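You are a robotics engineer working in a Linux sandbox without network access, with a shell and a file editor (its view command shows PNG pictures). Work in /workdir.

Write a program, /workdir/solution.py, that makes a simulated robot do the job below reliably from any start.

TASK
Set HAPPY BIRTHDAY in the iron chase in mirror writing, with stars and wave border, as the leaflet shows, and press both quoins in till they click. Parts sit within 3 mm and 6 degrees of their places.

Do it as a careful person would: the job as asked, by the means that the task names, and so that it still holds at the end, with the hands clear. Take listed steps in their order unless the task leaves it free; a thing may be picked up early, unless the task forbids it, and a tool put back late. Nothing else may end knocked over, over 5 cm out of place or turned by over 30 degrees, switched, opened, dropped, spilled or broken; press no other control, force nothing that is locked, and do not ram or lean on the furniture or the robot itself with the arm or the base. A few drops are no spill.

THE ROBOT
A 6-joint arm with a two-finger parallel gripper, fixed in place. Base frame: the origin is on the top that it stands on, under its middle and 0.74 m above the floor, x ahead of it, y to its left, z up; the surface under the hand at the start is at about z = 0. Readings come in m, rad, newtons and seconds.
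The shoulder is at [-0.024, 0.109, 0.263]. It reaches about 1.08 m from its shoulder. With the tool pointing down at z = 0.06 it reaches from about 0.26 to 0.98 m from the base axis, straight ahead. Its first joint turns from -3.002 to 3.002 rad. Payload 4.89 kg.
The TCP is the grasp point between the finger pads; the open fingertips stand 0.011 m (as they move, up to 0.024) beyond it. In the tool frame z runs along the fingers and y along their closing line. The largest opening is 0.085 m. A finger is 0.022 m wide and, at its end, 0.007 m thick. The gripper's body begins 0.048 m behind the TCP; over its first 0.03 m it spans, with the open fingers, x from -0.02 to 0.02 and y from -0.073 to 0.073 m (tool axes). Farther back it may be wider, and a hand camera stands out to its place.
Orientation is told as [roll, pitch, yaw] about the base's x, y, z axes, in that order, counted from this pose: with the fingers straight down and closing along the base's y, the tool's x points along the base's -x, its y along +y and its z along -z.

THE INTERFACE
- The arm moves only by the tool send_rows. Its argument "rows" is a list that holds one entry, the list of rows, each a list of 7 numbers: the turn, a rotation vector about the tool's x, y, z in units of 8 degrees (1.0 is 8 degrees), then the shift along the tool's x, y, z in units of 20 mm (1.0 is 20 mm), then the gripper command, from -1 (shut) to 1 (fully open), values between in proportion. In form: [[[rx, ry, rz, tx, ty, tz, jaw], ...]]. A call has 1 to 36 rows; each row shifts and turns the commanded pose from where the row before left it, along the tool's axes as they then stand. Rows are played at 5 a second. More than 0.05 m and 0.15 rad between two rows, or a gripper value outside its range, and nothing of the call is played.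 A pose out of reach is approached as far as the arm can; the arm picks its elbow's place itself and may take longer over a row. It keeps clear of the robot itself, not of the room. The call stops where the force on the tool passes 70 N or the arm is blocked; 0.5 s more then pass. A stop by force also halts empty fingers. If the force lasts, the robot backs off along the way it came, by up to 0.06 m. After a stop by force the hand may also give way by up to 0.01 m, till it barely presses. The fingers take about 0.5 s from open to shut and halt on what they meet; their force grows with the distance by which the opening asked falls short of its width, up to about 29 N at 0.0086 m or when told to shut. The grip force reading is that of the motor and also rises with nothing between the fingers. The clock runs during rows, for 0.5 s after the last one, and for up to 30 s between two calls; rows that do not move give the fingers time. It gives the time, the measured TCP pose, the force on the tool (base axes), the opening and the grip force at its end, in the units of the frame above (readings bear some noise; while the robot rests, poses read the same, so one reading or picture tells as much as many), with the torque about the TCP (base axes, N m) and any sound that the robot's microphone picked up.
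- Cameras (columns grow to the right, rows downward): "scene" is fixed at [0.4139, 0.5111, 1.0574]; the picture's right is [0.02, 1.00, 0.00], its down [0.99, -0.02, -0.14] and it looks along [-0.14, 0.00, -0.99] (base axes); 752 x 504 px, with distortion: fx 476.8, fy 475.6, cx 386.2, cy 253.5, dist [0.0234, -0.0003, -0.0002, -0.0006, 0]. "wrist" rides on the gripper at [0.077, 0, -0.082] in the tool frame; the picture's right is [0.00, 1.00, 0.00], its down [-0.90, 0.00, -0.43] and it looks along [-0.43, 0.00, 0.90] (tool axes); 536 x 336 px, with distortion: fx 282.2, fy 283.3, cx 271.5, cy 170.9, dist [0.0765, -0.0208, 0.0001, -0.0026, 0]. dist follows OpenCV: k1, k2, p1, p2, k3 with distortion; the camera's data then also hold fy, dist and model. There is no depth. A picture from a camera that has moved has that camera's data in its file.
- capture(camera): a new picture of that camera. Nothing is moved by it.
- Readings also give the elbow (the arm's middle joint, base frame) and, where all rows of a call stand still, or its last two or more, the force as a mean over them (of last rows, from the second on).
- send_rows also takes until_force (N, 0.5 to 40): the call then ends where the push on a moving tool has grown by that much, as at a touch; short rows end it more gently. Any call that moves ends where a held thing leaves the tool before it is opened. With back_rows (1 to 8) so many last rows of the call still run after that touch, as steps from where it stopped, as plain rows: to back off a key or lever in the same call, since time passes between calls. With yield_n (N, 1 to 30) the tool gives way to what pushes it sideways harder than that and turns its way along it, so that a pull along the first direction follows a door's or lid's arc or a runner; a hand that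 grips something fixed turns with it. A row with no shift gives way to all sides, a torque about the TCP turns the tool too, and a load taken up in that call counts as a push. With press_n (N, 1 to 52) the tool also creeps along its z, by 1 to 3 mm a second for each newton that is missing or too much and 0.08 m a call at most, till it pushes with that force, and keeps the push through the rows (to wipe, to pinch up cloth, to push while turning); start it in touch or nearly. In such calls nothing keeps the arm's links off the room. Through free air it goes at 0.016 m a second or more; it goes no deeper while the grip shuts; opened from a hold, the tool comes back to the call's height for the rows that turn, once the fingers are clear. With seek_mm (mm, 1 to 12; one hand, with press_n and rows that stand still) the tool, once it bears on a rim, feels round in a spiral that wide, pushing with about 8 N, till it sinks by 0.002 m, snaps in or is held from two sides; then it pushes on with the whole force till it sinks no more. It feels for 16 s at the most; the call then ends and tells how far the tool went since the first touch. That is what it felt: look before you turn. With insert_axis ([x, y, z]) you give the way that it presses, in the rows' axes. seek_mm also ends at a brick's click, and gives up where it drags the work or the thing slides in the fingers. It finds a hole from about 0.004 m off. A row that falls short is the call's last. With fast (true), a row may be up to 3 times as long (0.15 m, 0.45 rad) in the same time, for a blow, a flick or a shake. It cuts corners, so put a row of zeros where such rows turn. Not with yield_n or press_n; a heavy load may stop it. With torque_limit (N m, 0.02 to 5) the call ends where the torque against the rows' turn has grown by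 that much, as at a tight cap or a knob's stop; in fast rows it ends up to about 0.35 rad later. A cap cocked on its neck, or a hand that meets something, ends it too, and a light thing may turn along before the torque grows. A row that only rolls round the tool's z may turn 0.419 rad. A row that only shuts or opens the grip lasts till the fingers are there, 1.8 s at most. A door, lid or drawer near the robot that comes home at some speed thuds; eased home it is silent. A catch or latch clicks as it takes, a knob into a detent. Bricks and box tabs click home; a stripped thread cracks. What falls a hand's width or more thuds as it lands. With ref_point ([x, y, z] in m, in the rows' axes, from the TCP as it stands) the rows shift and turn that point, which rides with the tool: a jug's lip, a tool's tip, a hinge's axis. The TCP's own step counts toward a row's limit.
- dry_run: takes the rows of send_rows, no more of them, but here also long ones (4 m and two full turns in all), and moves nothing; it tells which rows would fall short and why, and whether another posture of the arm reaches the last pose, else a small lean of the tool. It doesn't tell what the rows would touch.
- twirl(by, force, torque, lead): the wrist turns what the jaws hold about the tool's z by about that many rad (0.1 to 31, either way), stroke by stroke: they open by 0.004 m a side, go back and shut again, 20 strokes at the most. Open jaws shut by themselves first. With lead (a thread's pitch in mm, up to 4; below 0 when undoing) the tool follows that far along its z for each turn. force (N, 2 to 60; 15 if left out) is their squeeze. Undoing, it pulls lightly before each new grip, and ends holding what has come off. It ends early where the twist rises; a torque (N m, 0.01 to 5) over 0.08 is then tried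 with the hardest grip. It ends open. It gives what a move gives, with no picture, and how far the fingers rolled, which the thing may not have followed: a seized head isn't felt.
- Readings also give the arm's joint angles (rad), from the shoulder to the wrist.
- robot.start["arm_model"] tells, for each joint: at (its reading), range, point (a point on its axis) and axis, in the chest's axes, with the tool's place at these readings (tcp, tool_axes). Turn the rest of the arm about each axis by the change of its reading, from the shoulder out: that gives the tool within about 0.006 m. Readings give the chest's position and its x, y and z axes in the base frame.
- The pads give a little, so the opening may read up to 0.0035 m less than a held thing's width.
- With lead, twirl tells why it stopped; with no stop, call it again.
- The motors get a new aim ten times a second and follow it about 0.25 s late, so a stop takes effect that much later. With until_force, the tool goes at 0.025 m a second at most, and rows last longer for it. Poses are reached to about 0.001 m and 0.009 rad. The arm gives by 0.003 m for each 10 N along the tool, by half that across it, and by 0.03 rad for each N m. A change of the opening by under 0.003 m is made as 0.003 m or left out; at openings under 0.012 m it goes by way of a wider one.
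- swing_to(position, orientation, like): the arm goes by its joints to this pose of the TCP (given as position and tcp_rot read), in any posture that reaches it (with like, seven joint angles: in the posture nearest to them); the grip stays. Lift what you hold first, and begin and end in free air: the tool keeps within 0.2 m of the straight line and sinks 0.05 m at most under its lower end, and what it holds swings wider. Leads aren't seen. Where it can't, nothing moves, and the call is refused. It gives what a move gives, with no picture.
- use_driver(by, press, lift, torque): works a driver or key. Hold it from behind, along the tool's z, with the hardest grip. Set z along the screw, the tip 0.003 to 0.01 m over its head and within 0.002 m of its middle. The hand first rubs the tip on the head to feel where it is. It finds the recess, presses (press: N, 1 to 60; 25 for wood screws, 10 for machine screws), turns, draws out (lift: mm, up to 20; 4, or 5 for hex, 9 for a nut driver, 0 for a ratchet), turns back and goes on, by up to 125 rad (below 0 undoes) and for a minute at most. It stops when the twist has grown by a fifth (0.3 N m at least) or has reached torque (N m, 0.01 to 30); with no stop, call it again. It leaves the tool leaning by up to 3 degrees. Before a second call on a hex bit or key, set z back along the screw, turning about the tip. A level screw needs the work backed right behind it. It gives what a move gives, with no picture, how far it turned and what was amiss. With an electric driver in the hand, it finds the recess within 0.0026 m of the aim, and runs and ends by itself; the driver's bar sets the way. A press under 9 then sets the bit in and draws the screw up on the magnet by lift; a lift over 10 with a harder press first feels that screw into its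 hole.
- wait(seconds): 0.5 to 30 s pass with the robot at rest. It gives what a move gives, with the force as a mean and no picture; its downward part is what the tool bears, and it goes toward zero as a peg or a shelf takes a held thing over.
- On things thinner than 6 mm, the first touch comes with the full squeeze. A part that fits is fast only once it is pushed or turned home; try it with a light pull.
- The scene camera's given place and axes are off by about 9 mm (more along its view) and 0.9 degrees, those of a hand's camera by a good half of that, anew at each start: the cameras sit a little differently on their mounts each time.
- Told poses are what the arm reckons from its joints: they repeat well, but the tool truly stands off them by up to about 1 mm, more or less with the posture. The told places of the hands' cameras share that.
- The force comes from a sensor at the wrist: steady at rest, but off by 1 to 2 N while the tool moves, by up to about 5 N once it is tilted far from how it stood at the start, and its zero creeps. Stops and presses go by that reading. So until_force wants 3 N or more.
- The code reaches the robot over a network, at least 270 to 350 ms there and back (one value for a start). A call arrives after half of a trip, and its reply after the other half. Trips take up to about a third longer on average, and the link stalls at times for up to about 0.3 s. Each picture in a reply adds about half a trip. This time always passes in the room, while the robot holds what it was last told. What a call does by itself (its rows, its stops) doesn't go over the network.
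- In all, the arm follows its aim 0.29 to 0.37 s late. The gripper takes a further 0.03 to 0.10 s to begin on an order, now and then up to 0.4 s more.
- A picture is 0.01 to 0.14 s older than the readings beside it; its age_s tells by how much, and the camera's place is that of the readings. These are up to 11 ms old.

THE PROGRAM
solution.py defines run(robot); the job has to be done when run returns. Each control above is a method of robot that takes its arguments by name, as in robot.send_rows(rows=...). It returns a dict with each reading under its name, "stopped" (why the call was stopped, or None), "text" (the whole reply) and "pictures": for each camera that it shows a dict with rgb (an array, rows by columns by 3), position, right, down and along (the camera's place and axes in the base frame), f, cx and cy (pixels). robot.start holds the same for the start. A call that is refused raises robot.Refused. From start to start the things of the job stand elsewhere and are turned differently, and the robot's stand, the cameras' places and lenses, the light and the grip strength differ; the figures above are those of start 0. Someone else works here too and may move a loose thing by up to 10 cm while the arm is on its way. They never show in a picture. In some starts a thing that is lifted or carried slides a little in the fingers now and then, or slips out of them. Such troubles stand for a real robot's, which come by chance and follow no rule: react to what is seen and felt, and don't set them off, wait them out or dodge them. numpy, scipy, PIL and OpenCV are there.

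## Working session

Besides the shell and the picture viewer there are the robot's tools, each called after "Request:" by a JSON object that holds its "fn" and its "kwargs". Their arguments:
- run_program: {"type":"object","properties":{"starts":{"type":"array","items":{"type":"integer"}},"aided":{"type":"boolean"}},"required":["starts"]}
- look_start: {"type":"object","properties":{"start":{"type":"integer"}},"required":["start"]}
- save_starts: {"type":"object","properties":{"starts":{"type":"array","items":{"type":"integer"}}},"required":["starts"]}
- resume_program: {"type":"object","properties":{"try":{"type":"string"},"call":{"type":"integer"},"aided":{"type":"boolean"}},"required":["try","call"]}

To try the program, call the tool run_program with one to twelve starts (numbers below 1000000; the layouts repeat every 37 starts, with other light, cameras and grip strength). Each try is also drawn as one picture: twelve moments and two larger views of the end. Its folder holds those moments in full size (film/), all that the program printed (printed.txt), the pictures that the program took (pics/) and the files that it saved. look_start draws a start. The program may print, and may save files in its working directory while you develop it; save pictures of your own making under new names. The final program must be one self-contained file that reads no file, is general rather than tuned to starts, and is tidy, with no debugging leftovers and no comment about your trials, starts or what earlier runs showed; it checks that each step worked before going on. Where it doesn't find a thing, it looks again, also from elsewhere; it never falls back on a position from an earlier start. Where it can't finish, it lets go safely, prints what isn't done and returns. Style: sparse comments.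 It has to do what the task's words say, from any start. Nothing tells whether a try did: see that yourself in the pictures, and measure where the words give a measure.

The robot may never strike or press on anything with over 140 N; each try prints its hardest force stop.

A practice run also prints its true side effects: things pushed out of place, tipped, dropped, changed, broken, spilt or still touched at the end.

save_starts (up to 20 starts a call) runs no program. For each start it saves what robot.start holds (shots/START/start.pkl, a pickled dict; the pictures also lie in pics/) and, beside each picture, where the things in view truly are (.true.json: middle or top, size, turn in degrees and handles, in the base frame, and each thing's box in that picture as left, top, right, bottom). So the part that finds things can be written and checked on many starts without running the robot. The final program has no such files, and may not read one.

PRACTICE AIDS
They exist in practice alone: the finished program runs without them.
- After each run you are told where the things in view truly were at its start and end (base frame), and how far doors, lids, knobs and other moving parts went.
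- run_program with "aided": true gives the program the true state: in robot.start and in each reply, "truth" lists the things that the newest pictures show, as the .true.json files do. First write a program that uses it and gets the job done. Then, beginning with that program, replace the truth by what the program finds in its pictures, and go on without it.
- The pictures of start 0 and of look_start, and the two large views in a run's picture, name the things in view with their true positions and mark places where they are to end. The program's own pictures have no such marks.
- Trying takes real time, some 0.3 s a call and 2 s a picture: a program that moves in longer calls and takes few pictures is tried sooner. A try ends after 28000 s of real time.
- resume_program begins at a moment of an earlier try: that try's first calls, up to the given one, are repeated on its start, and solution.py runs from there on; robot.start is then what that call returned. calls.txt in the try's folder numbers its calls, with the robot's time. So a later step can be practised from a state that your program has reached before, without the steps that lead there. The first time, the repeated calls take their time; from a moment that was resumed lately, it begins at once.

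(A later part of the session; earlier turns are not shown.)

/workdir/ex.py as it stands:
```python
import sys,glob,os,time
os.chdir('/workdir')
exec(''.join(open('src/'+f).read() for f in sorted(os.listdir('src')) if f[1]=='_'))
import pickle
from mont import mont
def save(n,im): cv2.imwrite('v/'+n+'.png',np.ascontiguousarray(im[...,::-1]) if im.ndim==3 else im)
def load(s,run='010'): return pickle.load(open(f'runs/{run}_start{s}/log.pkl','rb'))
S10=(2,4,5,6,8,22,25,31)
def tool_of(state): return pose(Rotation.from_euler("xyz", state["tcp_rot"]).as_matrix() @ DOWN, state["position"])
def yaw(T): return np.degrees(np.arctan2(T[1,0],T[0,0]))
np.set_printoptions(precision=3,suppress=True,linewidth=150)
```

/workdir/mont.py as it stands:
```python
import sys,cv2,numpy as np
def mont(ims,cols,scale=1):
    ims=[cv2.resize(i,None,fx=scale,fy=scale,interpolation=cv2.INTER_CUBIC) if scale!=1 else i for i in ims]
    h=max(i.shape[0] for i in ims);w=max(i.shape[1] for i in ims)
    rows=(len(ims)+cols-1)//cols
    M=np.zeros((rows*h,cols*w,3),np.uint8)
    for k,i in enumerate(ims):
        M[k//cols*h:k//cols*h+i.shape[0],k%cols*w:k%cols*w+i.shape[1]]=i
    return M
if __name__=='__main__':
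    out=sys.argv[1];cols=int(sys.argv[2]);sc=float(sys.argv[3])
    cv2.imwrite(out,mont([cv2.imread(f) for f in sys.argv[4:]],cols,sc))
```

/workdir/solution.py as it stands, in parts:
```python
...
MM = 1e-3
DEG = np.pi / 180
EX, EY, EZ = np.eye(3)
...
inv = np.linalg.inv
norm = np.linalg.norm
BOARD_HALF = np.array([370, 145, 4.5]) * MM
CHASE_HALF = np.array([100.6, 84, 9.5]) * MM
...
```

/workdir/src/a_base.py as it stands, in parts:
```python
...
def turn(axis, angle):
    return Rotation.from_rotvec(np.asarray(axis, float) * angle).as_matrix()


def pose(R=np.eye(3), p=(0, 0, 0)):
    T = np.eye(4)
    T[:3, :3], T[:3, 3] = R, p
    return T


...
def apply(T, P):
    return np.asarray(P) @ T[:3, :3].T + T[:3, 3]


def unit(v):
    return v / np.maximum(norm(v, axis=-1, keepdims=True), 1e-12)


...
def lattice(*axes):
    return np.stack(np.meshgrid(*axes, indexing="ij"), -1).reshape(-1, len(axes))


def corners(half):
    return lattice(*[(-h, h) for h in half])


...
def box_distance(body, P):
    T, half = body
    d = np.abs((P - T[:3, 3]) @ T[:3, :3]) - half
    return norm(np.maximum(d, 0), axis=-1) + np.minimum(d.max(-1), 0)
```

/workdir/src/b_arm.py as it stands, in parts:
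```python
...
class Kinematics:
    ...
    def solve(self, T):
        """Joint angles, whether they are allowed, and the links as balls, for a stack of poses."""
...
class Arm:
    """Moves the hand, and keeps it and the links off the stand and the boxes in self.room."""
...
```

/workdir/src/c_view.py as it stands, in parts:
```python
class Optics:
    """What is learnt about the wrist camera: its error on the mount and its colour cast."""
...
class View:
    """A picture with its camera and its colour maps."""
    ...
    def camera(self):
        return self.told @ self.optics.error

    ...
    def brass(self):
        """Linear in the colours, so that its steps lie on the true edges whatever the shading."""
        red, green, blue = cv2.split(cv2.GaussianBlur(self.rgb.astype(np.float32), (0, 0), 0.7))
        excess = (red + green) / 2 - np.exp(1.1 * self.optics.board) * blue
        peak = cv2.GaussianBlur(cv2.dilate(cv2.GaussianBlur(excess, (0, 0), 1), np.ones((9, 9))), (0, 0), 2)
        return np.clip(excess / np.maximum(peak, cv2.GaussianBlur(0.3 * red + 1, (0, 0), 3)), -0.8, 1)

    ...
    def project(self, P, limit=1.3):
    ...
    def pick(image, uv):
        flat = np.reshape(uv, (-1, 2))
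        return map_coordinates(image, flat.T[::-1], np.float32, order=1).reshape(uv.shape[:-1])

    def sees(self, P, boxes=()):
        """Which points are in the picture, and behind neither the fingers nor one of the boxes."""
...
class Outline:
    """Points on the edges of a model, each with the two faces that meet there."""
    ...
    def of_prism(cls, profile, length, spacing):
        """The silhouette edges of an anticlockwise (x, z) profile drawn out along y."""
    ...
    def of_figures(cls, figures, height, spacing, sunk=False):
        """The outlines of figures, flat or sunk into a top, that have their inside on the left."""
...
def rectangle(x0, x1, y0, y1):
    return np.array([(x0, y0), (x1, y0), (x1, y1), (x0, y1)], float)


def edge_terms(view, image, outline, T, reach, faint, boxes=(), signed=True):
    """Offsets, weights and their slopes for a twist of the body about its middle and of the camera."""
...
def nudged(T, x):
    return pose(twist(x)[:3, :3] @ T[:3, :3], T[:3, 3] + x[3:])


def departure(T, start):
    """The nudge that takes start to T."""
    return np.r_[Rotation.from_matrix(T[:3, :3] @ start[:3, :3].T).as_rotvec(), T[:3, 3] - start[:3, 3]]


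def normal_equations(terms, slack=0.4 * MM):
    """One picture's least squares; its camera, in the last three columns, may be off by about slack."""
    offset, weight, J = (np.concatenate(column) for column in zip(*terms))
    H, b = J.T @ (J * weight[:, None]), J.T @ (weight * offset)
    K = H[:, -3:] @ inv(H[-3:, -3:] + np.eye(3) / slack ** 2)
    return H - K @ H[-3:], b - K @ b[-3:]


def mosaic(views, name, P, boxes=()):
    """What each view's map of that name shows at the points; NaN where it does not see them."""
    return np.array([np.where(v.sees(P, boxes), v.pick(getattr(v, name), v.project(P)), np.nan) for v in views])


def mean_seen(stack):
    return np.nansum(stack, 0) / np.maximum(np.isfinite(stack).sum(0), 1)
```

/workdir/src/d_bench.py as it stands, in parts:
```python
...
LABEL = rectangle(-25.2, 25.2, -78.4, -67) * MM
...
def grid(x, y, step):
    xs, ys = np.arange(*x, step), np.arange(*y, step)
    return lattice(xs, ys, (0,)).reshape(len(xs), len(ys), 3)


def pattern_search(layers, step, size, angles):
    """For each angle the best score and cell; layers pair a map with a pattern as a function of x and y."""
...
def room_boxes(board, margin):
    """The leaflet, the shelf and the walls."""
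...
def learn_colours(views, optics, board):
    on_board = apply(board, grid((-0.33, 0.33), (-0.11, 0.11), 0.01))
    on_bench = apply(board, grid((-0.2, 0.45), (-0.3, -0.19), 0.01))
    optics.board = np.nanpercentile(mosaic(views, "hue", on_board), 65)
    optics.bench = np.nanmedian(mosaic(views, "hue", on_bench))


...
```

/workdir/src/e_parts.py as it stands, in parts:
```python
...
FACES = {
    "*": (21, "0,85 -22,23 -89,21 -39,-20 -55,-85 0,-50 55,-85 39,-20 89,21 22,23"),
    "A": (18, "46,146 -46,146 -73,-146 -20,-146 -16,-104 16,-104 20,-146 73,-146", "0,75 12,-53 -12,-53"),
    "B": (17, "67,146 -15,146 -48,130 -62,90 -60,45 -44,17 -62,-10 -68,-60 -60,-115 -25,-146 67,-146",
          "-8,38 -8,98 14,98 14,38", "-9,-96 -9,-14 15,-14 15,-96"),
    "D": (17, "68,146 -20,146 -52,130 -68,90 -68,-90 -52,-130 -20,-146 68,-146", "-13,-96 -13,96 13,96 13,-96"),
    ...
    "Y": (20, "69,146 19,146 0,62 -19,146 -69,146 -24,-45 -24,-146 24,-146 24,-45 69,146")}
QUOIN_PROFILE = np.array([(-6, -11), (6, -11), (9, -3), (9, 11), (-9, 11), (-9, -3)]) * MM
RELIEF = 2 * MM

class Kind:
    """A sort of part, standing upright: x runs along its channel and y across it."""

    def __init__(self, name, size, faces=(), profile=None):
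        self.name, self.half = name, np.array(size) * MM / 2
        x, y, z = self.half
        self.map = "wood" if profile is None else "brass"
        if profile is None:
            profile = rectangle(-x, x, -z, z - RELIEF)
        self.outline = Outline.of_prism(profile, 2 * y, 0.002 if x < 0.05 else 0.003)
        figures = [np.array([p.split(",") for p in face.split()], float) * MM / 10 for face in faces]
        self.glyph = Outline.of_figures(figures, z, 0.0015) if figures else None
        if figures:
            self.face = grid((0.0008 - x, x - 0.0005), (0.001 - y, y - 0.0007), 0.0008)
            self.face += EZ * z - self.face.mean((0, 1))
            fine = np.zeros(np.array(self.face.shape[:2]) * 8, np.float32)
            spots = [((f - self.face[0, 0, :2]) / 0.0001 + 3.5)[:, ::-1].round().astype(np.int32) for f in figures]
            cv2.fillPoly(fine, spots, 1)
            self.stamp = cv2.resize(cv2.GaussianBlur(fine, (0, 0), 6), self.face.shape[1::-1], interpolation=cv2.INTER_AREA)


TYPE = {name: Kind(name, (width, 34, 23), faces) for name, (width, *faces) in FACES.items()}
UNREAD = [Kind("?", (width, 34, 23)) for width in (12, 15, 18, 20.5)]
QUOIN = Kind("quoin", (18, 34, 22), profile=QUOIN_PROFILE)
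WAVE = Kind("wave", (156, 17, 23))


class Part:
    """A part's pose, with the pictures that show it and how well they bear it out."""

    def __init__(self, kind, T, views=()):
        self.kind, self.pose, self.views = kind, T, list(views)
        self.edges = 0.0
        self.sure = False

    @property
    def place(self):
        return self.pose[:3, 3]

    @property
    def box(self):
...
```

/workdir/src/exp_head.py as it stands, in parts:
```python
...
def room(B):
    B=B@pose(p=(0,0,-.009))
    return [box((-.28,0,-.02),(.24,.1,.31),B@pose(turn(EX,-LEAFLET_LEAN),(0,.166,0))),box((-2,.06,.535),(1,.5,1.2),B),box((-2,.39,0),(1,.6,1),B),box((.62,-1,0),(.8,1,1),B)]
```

View /workdir/v/q.png

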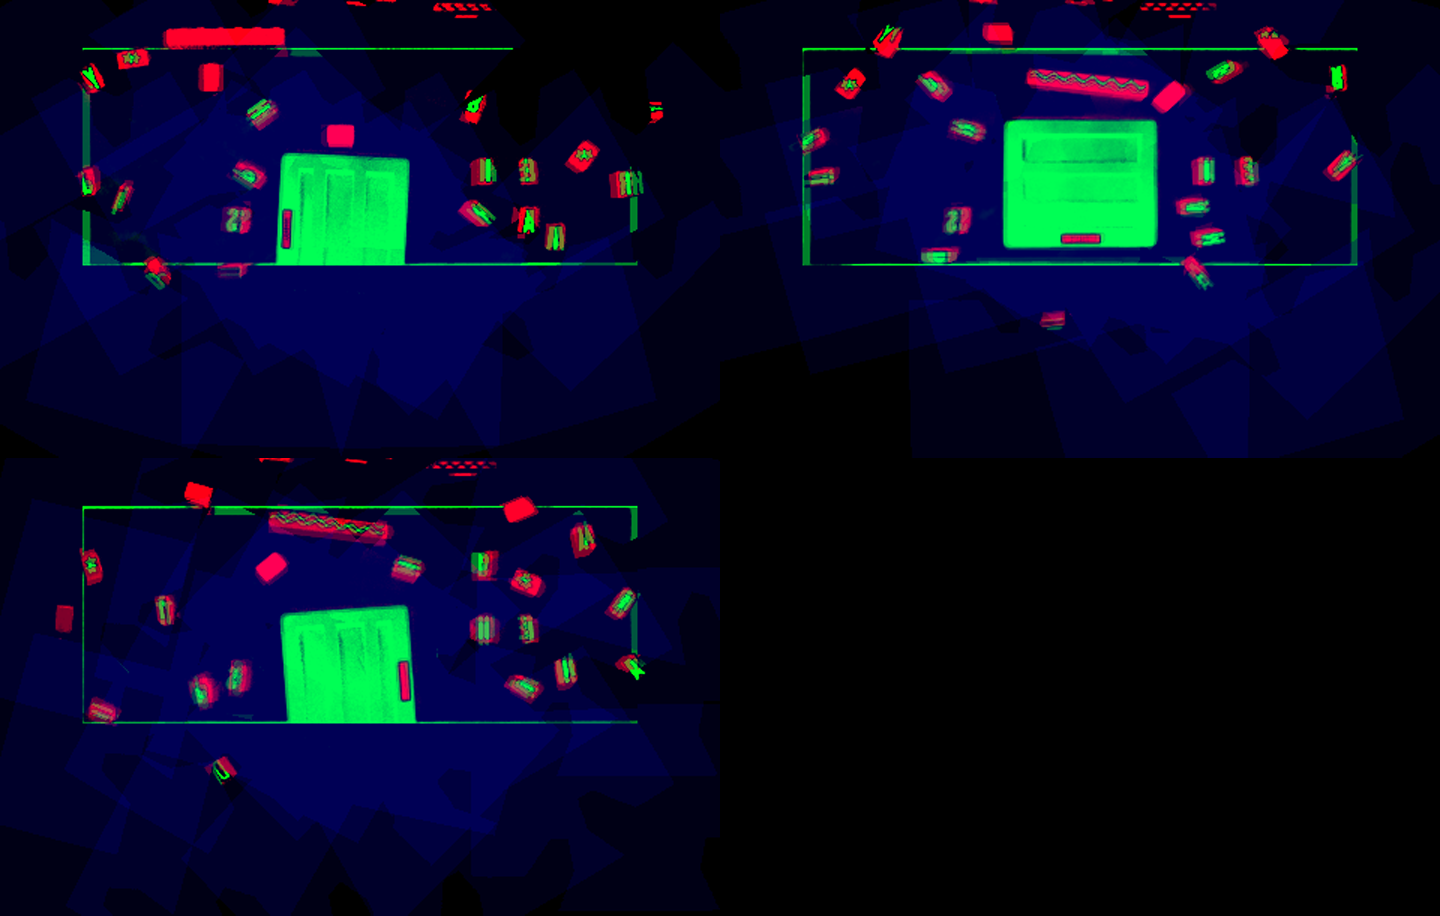

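```bash
cd /workdir
python3 - <<'E'
s=open('src/e_parts.py').read()
a=s.index('class Kind:');
new='''class Kind:
    """A sort of part, standing upright: x runs along its channel and y across it."""

    def __init__(self, name, size, faces=(), profile=None):
        self.name, self.half = name, np.array(size) * MM / 2
        x, y, z = self.half
        self.map = "wood" if profile is None else "brass"
        if profile is None:
            profile = rectangle(-x, x, -z, z - RELIEF)
        self.outline = Outline.of_prism(profile, 2 * y, 0.002 if x < 0.05 else 0.003)
        figures = [np.array([p.split(",") for p in face.split()], float) * MM / 10 for face in faces]
        self.glyph = Outline.of_figures(figures, z, 0.0015) if figures else None
        if figures:
            self.face = grid((0.0008 - x, x - 0.0005), (0.001 - y, y - 0.0007), 0.0008)
            self.face += EZ * z - self.face.mean((0, 1))
            fine = np.zeros(np.array(self.face.shape[:2]) * 8, np.float32)
            spots = [((f - self.face[0, 0, :2]) / 0.0001 + 3.5)[:, ::-1].round().astype(np.int32) for f in figures]
            cv2.fillPoly(fine, spots, 1)
            self.stamp = cv2.resize(cv2.GaussianBlur(fine, (0, 0), 6), None, None, 1 / 8, 1 / 8, cv2.INTER_AREA)


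TYPE = {name: Kind(name, (width, 34, 23), faces) for name, (width, *faces) in FACES.items()}
UNREAD = [Kind("?", (width, 34, 23)) for width in (12, 15, 18, 20.5)]
QUOIN = Kind("quoin", (18, 34, 22), profile=QUOIN_PROFILE)
WAVE = Kind("wave", (156, 17, 23))
CLUTTER = Kind("clutter", (30, 30, 26))


class Part:
    """A part's pose, with the pictures that show it and how well they bear it out."""

    def __init__(self, kind, T, views=()):
        self.kind, self.pose, self.views = kind, T, list(views)
        self.edges = 0.0
        self.sure = False

    @property
    def place(self):
        return self.pose[:3, 3]

    @property
    def box(self):
        return self.pose, self.kind.half

    def fit(self, reaches, spread=(0.3, 0.3, 0.3, 0.01, 0.01, 0.01), axes=np.eye(3), boxes=()):
        """Draws the model onto the edges; spread tells how far it may turn about and shift along the axes."""
        root = np.kron(np.eye(2), axes) / spread
        start, stiffness = self.pose, root @ root.T
        for reach in reaches:
            H, b = stiffness, -stiffness @ departure(self.pose, start)
            found = total = 0
            for view in self.views:
                terms = [edge_terms(view, getattr(view, self.kind.map), self.kind.outline, self.pose, reach, 0.2, boxes)]
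                if self.kind.glyph:
                    offset, weight, J = terms[0]
                    terms = [(offset, 0.4 * weight, J),
                             edge_terms(view, view.ink, self.kind.glyph, self.pose, reach, 0.25, boxes)]
                dH, db = normal_equations(terms, 0.4 * MM if len(self.views) > 1 else 1e-6)
                H, b = H + dH[:6, :6], b + db[:6]
                found, total = found + terms[-1][1].sum(), total + len(terms[-1][1])
            self.pose = nudged(self.pose, np.linalg.solve(H, b))
            self.edges = found / max(total, 25)
        return self

    def agreement(self):
        """The share of edges that lie where they should, forgiving each picture a slight shift."""
        singles = [Part(self.kind, self.pose, [view]) for view in self.views]
        return np.mean([part.fit((2, 1.5, 1), [1e-4] * 3 + [5e-4] * 3).edges for part in singles])

    def likeness(self):
        """How well the face in the pictures matches this kind's."""
        P, scores = apply(self.pose, self.kind.face), [(0, 1e-6)]
        for view in self.views:
            ray = view.camera[:3, 3] - self.place
            facing, seen = unit(ray) @ self.pose[:3, 2], view.sees(P)
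            if facing > 0.45 and seen.mean() > 0.7:
                pair = view.pick(view.ink, view.project(P))[seen], self.kind.stamp[seen]
                scores.append((np.prod([unit(a - a.mean()) for a in pair], 0).sum(), (facing / (ray @ ray)) ** 2))
        return np.average([s for s, _ in scores], weights=[w for _, w in scores])

    def inked(self):
        """The share of ink on the top face, or None if no picture shows it."""
        x, y, z = self.kind.half
        P = apply(self.pose, lattice(np.linspace(-x, x, 24)[3:-3], np.linspace(-y, y, 14)[2:-2], (z - 0.001,)))
        shares = []
        for view in self.views:
            facing, seen = unit(view.camera[:3, 3] - self.place) @ self.pose[:3, 2], view.sees(P)
            if facing > 0.4 and seen.mean() > 0.7:
                shares.append(np.mean(view.pick(view.warmth, view.project(P))[seen] < 0.8))
        return np.mean(shares) if shares else None


def best_views(views, point, boxes, count=5):
    """Near views that show the point, from directions as different as can be."""
    around = point + corners((0.015, 0.015, 0.008))
    rays = {v: v.camera[:3, 3] - point for v in views if v.sees(around, boxes).sum() > 6}
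    chosen = []
    while rays and len(chosen) < count:
        def worth(v):
            novelty = min([norm(unit(rays[v]) - unit(c.camera[:3, 3] - point)) for c in chosen] + [0.5])
            return (novelty + 0.15) * unit(rays[v])[2] ** (1 if chosen else 3) / norm(rays[v]) ** 2
        chosen.append(max(rays, key=worth))
        del rays[chosen[-1]]
    return chosen


def read_face(views, point):
    """The block whose face, turned roughly upward, best matches the pictures near the point."""
    guesses = {}
    square = grid((-0.028, 0.0281), (-0.028, 0.0281), 0.0008)
    for view in views[:2]:
        for angle in np.arange(0, 360, 6) * DEG:
            R = turn(EZ, angle)
            P = square @ R.T + point + EZ * 0.0115
            image = view.pick(view.ink, view.project(P))
            for kind in TYPE.values():
                scores = cv2.matchTemplate(image, kind.stamp, cv2.TM_CCOEFF_NORMED)
                cell = np.unravel_index(scores.argmax(), scores.shape)
                if scores[cell] > guesses.get((kind, view), (-1,))[0]:
                    guesses[kind, view] = scores[cell], kind, pose(R, P[cell] - R @ kind.face[0, 0])
    guesses = sorted(guesses.values(), key=lambda guess: -guess[0])[:4]
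    return proofread(max((Part(kind, T, views).fit((6, 5, 4, 3, 2, 2)) for _, kind, T in guesses), key=Part.likeness))


def proofread(part):
    """Tries every letter, either way round, in the part's place."""
    rivals = [Part(kind, part.pose @ pose(turn(EZ, a)), part.views) for kind in TYPE.values() for a in (0, np.pi)]
    rivals = [rival.fit((3, 2, 2)) for rival in sorted(rivals, key=Part.likeness)[-4:]]
    *others, best = sorted(rivals, key=Part.likeness)
    margin = best.likeness() - max(p.likeness() for p in others if not p.kind is best.kind is TYPE["I"])
    best.sure = best.likeness() > 0.8 and margin > 0.04
    return best


def resting(kind, R, point, level):
    return pose(R, (*point[:2], level + np.abs(R[2]) @ kind.half))


def read_shape(kinds, turns, views, point, heading, level):
    """Fits each kind in each of the turns to the silhouettes; gives the scores and parts, the best first."""
    parts = [Part(kind, resting(kind, turn(EZ, heading) @ R, point, level), views).fit((8, 7, 6, 4, 3))
             for kind in kinds for R in turns]
    parts = [part.fit((3, 2, 2, 1.5)) for part in sorted(parts, key=lambda part: -part.edges)[:6]]
    return sorted(((part.agreement(), part) for part in parts), key=lambda entry: -entry[0])


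def face_the_ink(part, axis):
    """Turns a wooden part about its long axis so that its top is the inked face."""
    options = []
    for quarter in range(4):
        option = Part(part.kind, part.pose @ pose(turn(axis, quarter * np.pi / 2)), part.views)
        share = option.inked()
        option.sure = share is not None and share > 0.1
        options.append((0.06 - 0.02 * abs(option.pose[2, 2]) if share is None else share, share is None, option))
    *_, best = max(options, key=lambda entry: entry[0])
    best.sure |= sum(unseen for _, unseen, _ in options) == 1
    return best


'''
s=s[:a]+new
s=s.replace("[(-6, -11), (6, -11), (9, -3), (9, 11), (-9, 11), (-9, -3)]","[(-5.5, -11), (5.5, -11), (9, -3.5), (9, 11), (-9, 11), (-9, -3.5)]")
open('src/e_parts.py','w').write(s)
E
cat > src/f_world.py <<'E'
class Bench:
    """Where everything stands, as the wrist camera finds it."""

    STEP = 0.002

    def __init__(self, arm):
        self.arm, self.optics = arm, Optics()
        self.mount = inv(arm.tool) @ View(arm.robot.start["pictures"]["wrist"], self.optics).told
        self.board = self.chase = None
        self.views, self.loose, self.placed = [], [], {}

    @property
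    def parts(self):
        return self.loose + list(self.placed.values())

    def boxes(self, but=None):
        return [part.box for part in self.parts if part is not but]

    def level(self, P):
        """The height of what lies under the points."""
        height = np.zeros(np.shape(P)[:-1])
        for T, half in ((self.board, BOARD_HALF), (self.chase, CHASE_HALF)):
            over = (np.abs(apply(inv(T), P)[..., :2]) < half[:2]).all(-1)
            height = np.where(over, T[2, 3] + half[2], height)
        return height

    def traces(self):
        """The bench's cells, with how much each looks like a part that is not known yet, and like brass."""
        P = apply(self.board, grid((-0.48, 0.48), (-0.38, 0.196), self.STEP))
        level = self.level(P)
        P[..., 2] = level + np.where(level > 0.02, 0.004, 0.011)
        label = box((*LABEL.min(0), 0.009), (*LABEL.max(0), 0.01), self.chase)
        stack = []
        for view in self.views:
            warmth = view.warmth.copy()
            for T, half in [label, *self.boxes()]:
                hull = cv2.convexHull(view.project(apply(T, corners(half + 0.002))).astype(np.int32))
                cv2.fillConvexPoly(warmth, hull, 0.8)
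            seen = view.sees(P, [self.arm.room[0], *self.arm.STAND])
            stack.append(np.where(seen, view.pick(warmth, view.project(P)), np.nan))
        stack = np.array(stack)
        wood = mean_seen(np.clip((stack - 1.3) / 0.5, 0, 1))
        ink = mean_seen(np.clip((np.where(level > 0, 0.6, -0.3) - stack) / 0.4, 0, 1))
        ink *= (level < 0.02) & (cv2.dilate(wood, np.ones((7, 7))) > 0.3)
        return P, np.minimum(wood + ink, 1)

    def spots(self):
        """Unexplained blobs as (middle, heading of the long side, whether it is a long bar)."""
        P, trace = self.traces()

        def bar(x, y):
            inside = (np.abs(x) < 0.074) & (np.abs(y) < 0.006)
            fringe = (np.abs(x) < 0.095) & (np.abs(y) < 0.025) & ((np.abs(x) > 0.085) | (np.abs(y) > 0.018))
            return inside / inside.sum() - 0.3 * fringe / fringe.sum()

        score, angle, cell = pattern_search([(trace, bar)], self.STEP, 0.1, np.arange(0, 180, 3) * DEG)[0]
        if score > 0.6 and not any(part.kind is WAVE for part in self.parts):
            return [(P[cell], heading_of(self.board) + angle, True)]
        smooth, found = cv2.GaussianBlur(trace, (0, 0), 3), []
        peaks = np.argwhere((smooth > 0.3) & (smooth == cv2.dilate(smooth, np.ones((11, 11)))))
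        for cell in sorted(map(tuple, peaks), key=lambda cell: -smooth[cell]):
            middle = P[cell]
            for _ in range(3):
                near = norm((P - middle)[..., :2], axis=-1) < 0.022
                middle = np.average(P[near], 0, trace[near] ** 2)
            long = np.linalg.eigh(np.cov(P[near][:, :2].T, aweights=trace[near] ** 2))[1][:, 1]
            found.append((middle, np.arctan2(long[1], long[0]), False))
        return found

    def identify(self, point, heading, long):
        """What lies at the spot, by the pictures taken so far."""
        views = best_views(self.views, point, [self.arm.room[0], *self.boxes()])
        level, quarter = float(self.level(point)), np.pi / 2
        clutter = Part(CLUTTER, resting(CLUTTER, np.eye(3), point, level))
        if not views:
            return clutter
        if long:
            turns = [turn(EX, a) for a in np.arange(0, 360, 30) * DEG]
            score, part = read_shape([WAVE], turns, views, point, heading, level)[0]
            return face_the_ink(part, EX)
        patch = point + lattice((-0.004, 0, 0.004), (-0.004, 0, 0.004), (0.004,))
        if np.nanmedian(mosaic(views, "green", patch)) - self.optics.board_green > 0.14:
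            turns = [turn(EY, k * quarter) for k in range(4)] + [turn(EX, s * quarter) for s in (1, -1)]
            ranking = read_shape([QUOIN], turns, views, point, heading - quarter, level)
            score, part = ranking[0]
            rival = max([s for s, p in ranking if p.pose[:3, 2] @ part.pose[:3, 2] < 0.8] + [0])
            part.sure = len(views) > 2 and score > rival + 0.08
            part.note = [round(s, 2) for s, _ in ranking]
            return part if score > 0.25 else clutter
        part = read_face(views, resting(TYPE["I"], np.eye(3), point, level)[:3, 3])
        if part.likeness() > 0.75:
            return part
        turns = [turn(EY, k * quarter) for k in range(4)] + [turn(EX, quarter), turn(EZ, quarter) @ turn(EX, quarter)]
        score, part = read_shape(UNREAD, turns, views, point, heading - quarter, level)[0]
        return face_the_ink(part, EY) if score > 0.2 else clutter


def heading_of(T):
    return np.arctan2(T[1, 0], T[0, 0])


E
python3 - <<'E'
s=open('/workdir/src/d_bench.py').read()
s=s.replace('''    optics.bench = np''','''    optics.board_green = np.nanmedian(mosaic(views, "green", on_board))
    optics.bench = np''')
open('/workdir/src/d_bench.py','w').write(s)
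E
cat > t_id.py <<'E'
exec(open('/workdir/ex.py').read())
cal=pickle.load(open('cal10.pkl','rb'))
class R:pass
for s in map(int,sys.argv[1:]):
    st,B0,log=load(s);r=R();r.start=st;arm=Arm(r);b=Bench(arm);o=b.optics;o.error,o.bench,o.board,b.board,b.chase=cal[s]
    arm.room=room_boxes(b.board,0)
    b.views=[View(p,o,(tool_of(a),a['opening'])) for t,a,p,_ in log if t in('survey','cal')]
    learn_colours(b.views,o,b.board);t0=time.time()
    for it in range(5):
        sp=b.spots()
        if not sp:break
        for p,h,l in sp:
            if all(box_distance(x,p)>.003 for x in b.boxes()):b.loose.append(b.identify(p,h,l))
    print('start',s,it,len(b.loose),round(time.time()-t0),'s')
    for p in b.loose:
        t=min(st['truth'],key=lambda t:norm(t['centre']-p.place));d=(p.place-t['centre'])*1e3
        g=np.nanmedian(mosaic(p.views,'green',p.place+lattice((-.004,0,.004),(-.004,0,.004),(.004,))))-o.board_green if p.views else 0
        tilt=np.degrees(np.arccos(p.pose[2,2]));ok=norm(d)<12
        good=ok and p.sure and norm(d)<3 and abs(tilt-t['tilt'])<5 and (p.kind.name.lower()==t['name'].split()[1] or p.kind.name=='*'and'star'in t['name'])
        if not good and not(p.sure and p.kind.name in'SEN'):print(' ',p.kind.name,round(p.kind.half[0]*2e3),'sure'if p.sure else'',len(p.views),f'g{g:.2f} z{p.place[2]*1e3:.1f} tilt{tilt:.0f} agr{p.agreement() if p.views else 0:.2f}',f'L{p.likeness():.2f}' if p.kind.glyph else '',getattr(p,'note',''),apply(inv(b.board),p.place)[:2],(t['name'],d.round(1),t['tilt']) if ok else'')
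E
(python3 t_id.py 2 4 5 6 > /tmp/o1 2>&1 &  python3 t_id.py 8 22 25 31 > /tmp/o2 2>&1; wait); cat /tmp/o1 /tmp/o2
```

```text
start 2 2 21 25 s
  wave 156 sure 5 g-0.03 z16.1 tilt6 agr0.58   [-0.009  0.044] 
  quoin 18  2 g0.40 z15.6 tilt93 agr0.68  [np.float64(0.68), np.float64(0.62), np.float64(0.61), np.float64(0.61), np.float64(0.36), np.float64(0.35)] [0.177 0.113] 
  quoin 18  2 g0.39 z14.7 tilt90 agr0.79  [np.float64(0.79), np.float64(0.64), np.float64(0.61), np.float64(0.51), np.float64(0.4), np.float64(0.39)] [-0.176  0.141] 
  B 17  1 g-0.16 z14.2 tilt3 agr0.71 L0.91  [0.145 0.058] ('letter b block', array([ 1.2,  0.1, -6.8]), 0)
  A 18 sure 2 g-0.15 z18.1 tilt3 agr0.62 L0.91  [ 0.279 -0.084] ('letter a block', array([ 1.5, -0.8, -2.9]), 0)
  N 18  2 g-0.18 z16.0 tilt2 agr0.65 L0.89  [ 0.166 -0.019] 
  R 20  2 g-0.17 z17.0 tilt0 agr0.65 L0.90  [ 0.352 -0.042] ('letter r block', array([ 1.2, -1.3, -4. ]), 0)
  P 19 sure 4 g-0.14 z18.0 tilt1 agr0.64 L0.94  [-0.165 -0.02 ] ('letter p block', array([ 1.3, -0.8, -3. ]), 0)
  Y 20 sure 2 g-0.14 z18.0 tilt1 agr0.78 L0.95  [0.368 0.027] ('letter y block', array([ 1. , -0.4, -3. ]), 0)
  * 21 sure 2 g-0.07 z14.2 tilt17 agr0.54 L0.89  [-0.384 -0.022] ('star block', array([ 2. , -0.6, -2.8]), 19)
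  H 18  3 g-0.16 z19.1 tilt1 agr0.63 L0.91  [-0.147  0.074] ('letter h block', array([ 1.3, -0.8, -1.9]), 0)
  P 19 sure 3 g-0.09 z17.8 tilt1 agr0.70 L0.95  [-0.331  0.017] ('letter p block', array([ 1. , -0.8, -3.2]), 0)
  H 18  2 g-0.15 z16.4 tilt1 agr0.75 L0.93  [ 0.156 -0.116] ('letter h block', array([ 0.8, -0.9, -4.6]), 0)
  Y 20 sure 1 g-0.16 z16.4 tilt10 agr0.80 L0.97  [-0.357  0.077] ('letter y block', array([ 2.4, -1.9, -4.6]), 0)
  A 18 sure 2 g-0.16 z16.7 tilt3 agr0.57 L0.96  [ 0.182 -0.074] ('letter a block', array([ 1.3, -0.9, -4.3]), 0)
  * 21 sure 1 g-0.14 z25.8 tilt8 agr0.60 L0.96  [0.325 0.109] ('star block', array([ 1.9, -1.5,  4.8]), 0)
  T 15 sure 5 g-0.05 z18.0 tilt1 agr0.61 L0.94  [-0.161 -0.135] ('letter t block', array([ 1. , -0.9, -3. ]), 0)
  I 12 sure 3 g-0.08 z18.2 tilt2 agr0.83 L0.95  [-0.266 -0.008] ('letter i block', array([ 1.7, -0.6, -2.8]), 0)
  ? 15  2 g0.04 z6.6 tilt104 agr0.48   [-0.218 -0.172] ('letter d block', array([ 2.6, -1. , -2.4]), 90)
start 4 2 21 21 s
  wave 156 sure 3 g-0.04 z20.2 tilt2 agr0.65   [0.014 0.083] 
  quoin 18  2 g0.39 z17.7 tilt89 agr0.60  [np.float64(0.6), np.float64(0.58), np.float64(0.56), np.float64(0.55), np.float64(0.31), np.float64(0.23)] [-0.087  0.122] 
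  ? 18  5 g0.06 z7.9 tilt100 agr0.57   [ 0.148 -0.17 ] ('letter a block', array([ 0.9, -0.3, -1.1]), 90)
  quoin 18  5 g0.34 z18.1 tilt90 agr0.69  [np.float64(0.69), np.float64(0.65), np.float64(0.48), np.float64(0.47), np.float64(0.29), np.float64(0.28)] [-0.166 -0.007] 
  ? 15  2 g0.04 z10.9 tilt84 agr0.73   [0.168 0.156] ('letter b block', array([ 2.9, -0.9,  2.9]), 90)
  N 18  4 g-0.15 z18.9 tilt0 agr0.61 L0.93  [ 0.165 -0.02 ] 
  H 18  4 g-0.15 z19.5 tilt1 agr0.73 L0.91  [ 0.165 -0.085] ('letter h block', array([ 0.3, -0.6, -1.5]), 0)
  R 20  2 g-0.17 z18.7 tilt2 agr0.69 L0.92  [0.297 0.14 ] ('letter r block', array([ 1.5,  0. , -2.3]), 0)
  D 17  4 g-0.12 z19.5 tilt1 agr0.73 L0.92  [-0.212 -0.118] ('letter d block', array([ 0.8, -0.7, -1.5]), 0)
  H 18  1 g-0.15 z16.4 tilt4 agr0.79 L0.96  [-0.197  0.111] ('letter h block', array([ 0.8, -0.2, -4.6]), 0)
start 5 2 20 17 s
  wave 156 sure 2 g-0.03 z18.0 tilt4 agr0.71   [-0.044  0.067] 
  quoin 18  2 g0.47 z16.9 tilt86 agr0.68  [np.float64(0.68), np.float64(0.61), np.float64(0.57), np.float64(0.54), np.float64(0.26), np.float64(0.24)] [0.013 0.139] 
  quoin 18 sure 3 g0.44 z16.1 tilt91 agr0.78  [np.float64(0.78), np.float64(0.68), np.float64(0.53), np.float64(0.49), np.float64(0.31), np.float64(0.29)] [-0.097 -0.018] 
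  N 18  1 g-0.20 z15.6 tilt4 agr0.68 L0.95  [ 0.165 -0.019] 
  Y 20 sure 1 g-0.15 z15.7 tilt1 agr0.78 L0.97  [-0.256  0.143] ('letter y block', array([ 1.5,  0. , -5.3]), 0)
  A 18 sure 1 g-0.20 z15.6 tilt1 agr0.77 L0.97  [ 0.28  -0.085] ('letter a block', array([ 0.5, -1.3, -5.4]), 0)
  H 18 sure 1 g-0.16 z16.6 tilt2 agr0.84 L0.97  [0.09  0.024] ('letter h block', array([-0.1, -1.8, -4.4]), 0)
  B 17 sure 1 g-0.19 z15.6 tilt4 agr0.81 L0.97  [-0.126  0.111] ('letter b block', array([ 0.8,  0.7, -5.4]), 0)
  clutter 30  0 g0.00 z13.0 tilt0 agr0.00   [0.295 0.154] ('letter r block', array([-5.2, -5.6,  1. ]), 0)
  ? 18 sure 3 g0.06 z8.1 tilt87 agr0.57   [ 0.163 -0.171] ('letter h block', array([-0.2, -1. , -0.9]), 90)
  * 21 sure 1 g-0.21 z17.1 tilt2 agr0.69 L0.97  [-0.329  0.106] ('star block', array([ 0.6,  0.4, -3.9]), 0)
  Y 20 sure 1 g-0.17 z17.5 tilt4 agr0.80 L0.98  [0.359 0.077] ('letter y block', array([-0.3,  1. , -3.5]), 0)
start 6 4 1 13 s
  clutter 30  0 g0.00 z13.0 tilt0 agr0.00   [-0.178  0.162] 
start 8 3 22 27 s
  wave 156 sure 5 g-0.00 z19.5 tilt5 agr0.67   [0.001 0.095] 
  ? 15  3 g0.08 z11.8 tilt110 agr0.50   [-0.003  0.156] ('letter p block', array([-0.9, -1. ,  1.8]), 90)
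  quoin 18 sure 4 g0.47 z16.6 tilt88 agr0.67  [np.float64(0.67), np.float64(0.58), np.float64(0.51), np.float64(0.48), np.float64(0.24), np.float64(0.21)] [0.111 0.087] 
  quoin 18  2 g0.47 z16.9 tilt95 agr0.78  [np.float64(0.78), np.float64(0.64), np.float64(0.59), np.float64(0.48), np.float64(0.31), np.float64(0.27)] [-0.13   0.088] 
  N 18  3 g-0.20 z18.2 tilt1 agr0.64 L0.87  [ 0.166 -0.02 ] 
  H 18  3 g-0.18 z19.2 tilt1 agr0.79 L0.93  [ 0.222 -0.071] ('letter h block', array([ 1.2, -0.4, -1.8]), 0)
  D 17  4 g-0.17 z18.8 tilt1 agr0.66 L0.90  [-0.255 -0.009] ('letter d block', array([ 0.7, -0.2, -2.2]), 0)
  B 17  1 g-0.16 z19.1 tilt6 agr0.77 L0.95  [0.211 0.097] ('letter b block', array([ 1.4,  0.7, -1.9]), 0)
  Y 20 sure 1 g-0.15 z16.7 tilt7 agr0.78 L0.98  [-0.351  0.091] ('letter y block', array([ 0.9, -0.9, -4.3]), 0)
  ? 15  1 g-0.02 z-10.5 tilt86 agr0.87   [-0.247 -0.17 ] 
  ? 15  1 g-0.02 z-10.6 tilt86 agr0.49   [-0.247 -0.168] 
start 22 2 21 23 s
  wave 156 sure 5 g0.05 z12.5 tilt13 agr0.48   [0.011 0.099] 
  quoin 18  3 g0.46 z17.7 tilt89 agr0.77  [np.float64(0.77), np.float64(0.72), np.float64(0.69), np.float64(0.63), np.float64(0.47), np.float64(0.34)] [0.119 0.08 ] 
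  clutter 30  0 g0.00 z13.0 tilt0 agr0.00   [-0.109  0.165] 
  Y 20 sure 1 g0.06 z6.4 tilt16 agr0.78 L0.90  [-0.258  0.159] 
  N 18  3 g-0.19 z18.6 tilt1 agr0.63 L0.90  [ 0.166 -0.02 ] 
  H 18  5 g-0.17 z20.1 tilt1 agr0.78 L0.94  [-0.151  0.035] ('letter h block', array([ 1.1,  0.8, -0.9]), 0)
  H 18  4 g-0.17 z18.6 tilt1 agr0.75 L0.93  [ 0.171 -0.108] ('letter h block', array([ 0.6,  0.4, -2.4]), 0)
  R 20 sure 1 g-0.18 z17.0 tilt3 agr0.82 L0.97  [0.343 0.104] ('letter r block', array([ 1.2,  1. , -4. ]), 0)
start 25 4 1 12 s
  clutter 30  0 g0.00 z13.0 tilt0 agr0.00   [0.02  0.162] 
start 31 2 21 21 s
  wave 156 sure 1 g-0.07 z18.4 tilt6 agr0.71   [-0.041  0.12 ] 
  quoin 18  2 g0.42 z16.0 tilt20 agr0.73  [np.float64(0.73), np.float64(0.73), np.float64(0.65), np.float64(0.65), np.float64(0.38), np.float64(0.29)] [0.211 0.139] 
  quoin 18  4 g0.41 z17.6 tilt88 agr0.74  [np.float64(0.74), np.float64(0.73), np.float64(0.62), np.float64(0.62), np.float64(0.29), np.float64(0.25)] [-0.12   0.064] 
  ? 18  1 g0.05 z10.2 tilt93 agr0.66   [-0.216  0.162] ('letter p block', array([-0.7, -0.5,  0.2]), 90)
  N 18  1 g-0.18 z16.3 tilt5 agr0.70 L0.96  [ 0.166 -0.019] 
  H 18  2 g-0.14 z19.7 tilt1 agr0.68 L0.90  [ 0.273 -0.076] ('letter h block', array([-1.1, -0.8, -1.3]), 0)
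  H 18  3 g-0.12 z19.8 tilt1 agr0.78 L0.93  [0.062 0.063] ('letter h block', array([-0.4, -2.2, -1.2]), 0)
  Y 20 sure 1 g-0.16 z18.9 tilt6 agr0.75 L0.97  [0.296 0.101] ('letter y block', array([-1.3, -2.6, -2.1]), 0)
  A 18 sure 1 g-0.19 z16.3 tilt6 agr0.75 L0.96  [ 0.365 -0.073] ('letter a block', array([ 0.3, -1.8, -4.7]), 0)
  D 17 sure 1 g-0.17 z2.3 tilt3 agr0.84 L0.95  [-0.187 -0.207] ('letter d block', array([-2.7, -0.3, -9.7]), 0)
  ? 20  2 g0.01 z9.3 tilt83 agr0.51   [-0.395 -0.006] ('letter y block', array([ 0.1, -0.9, -0.7]), 90)
```

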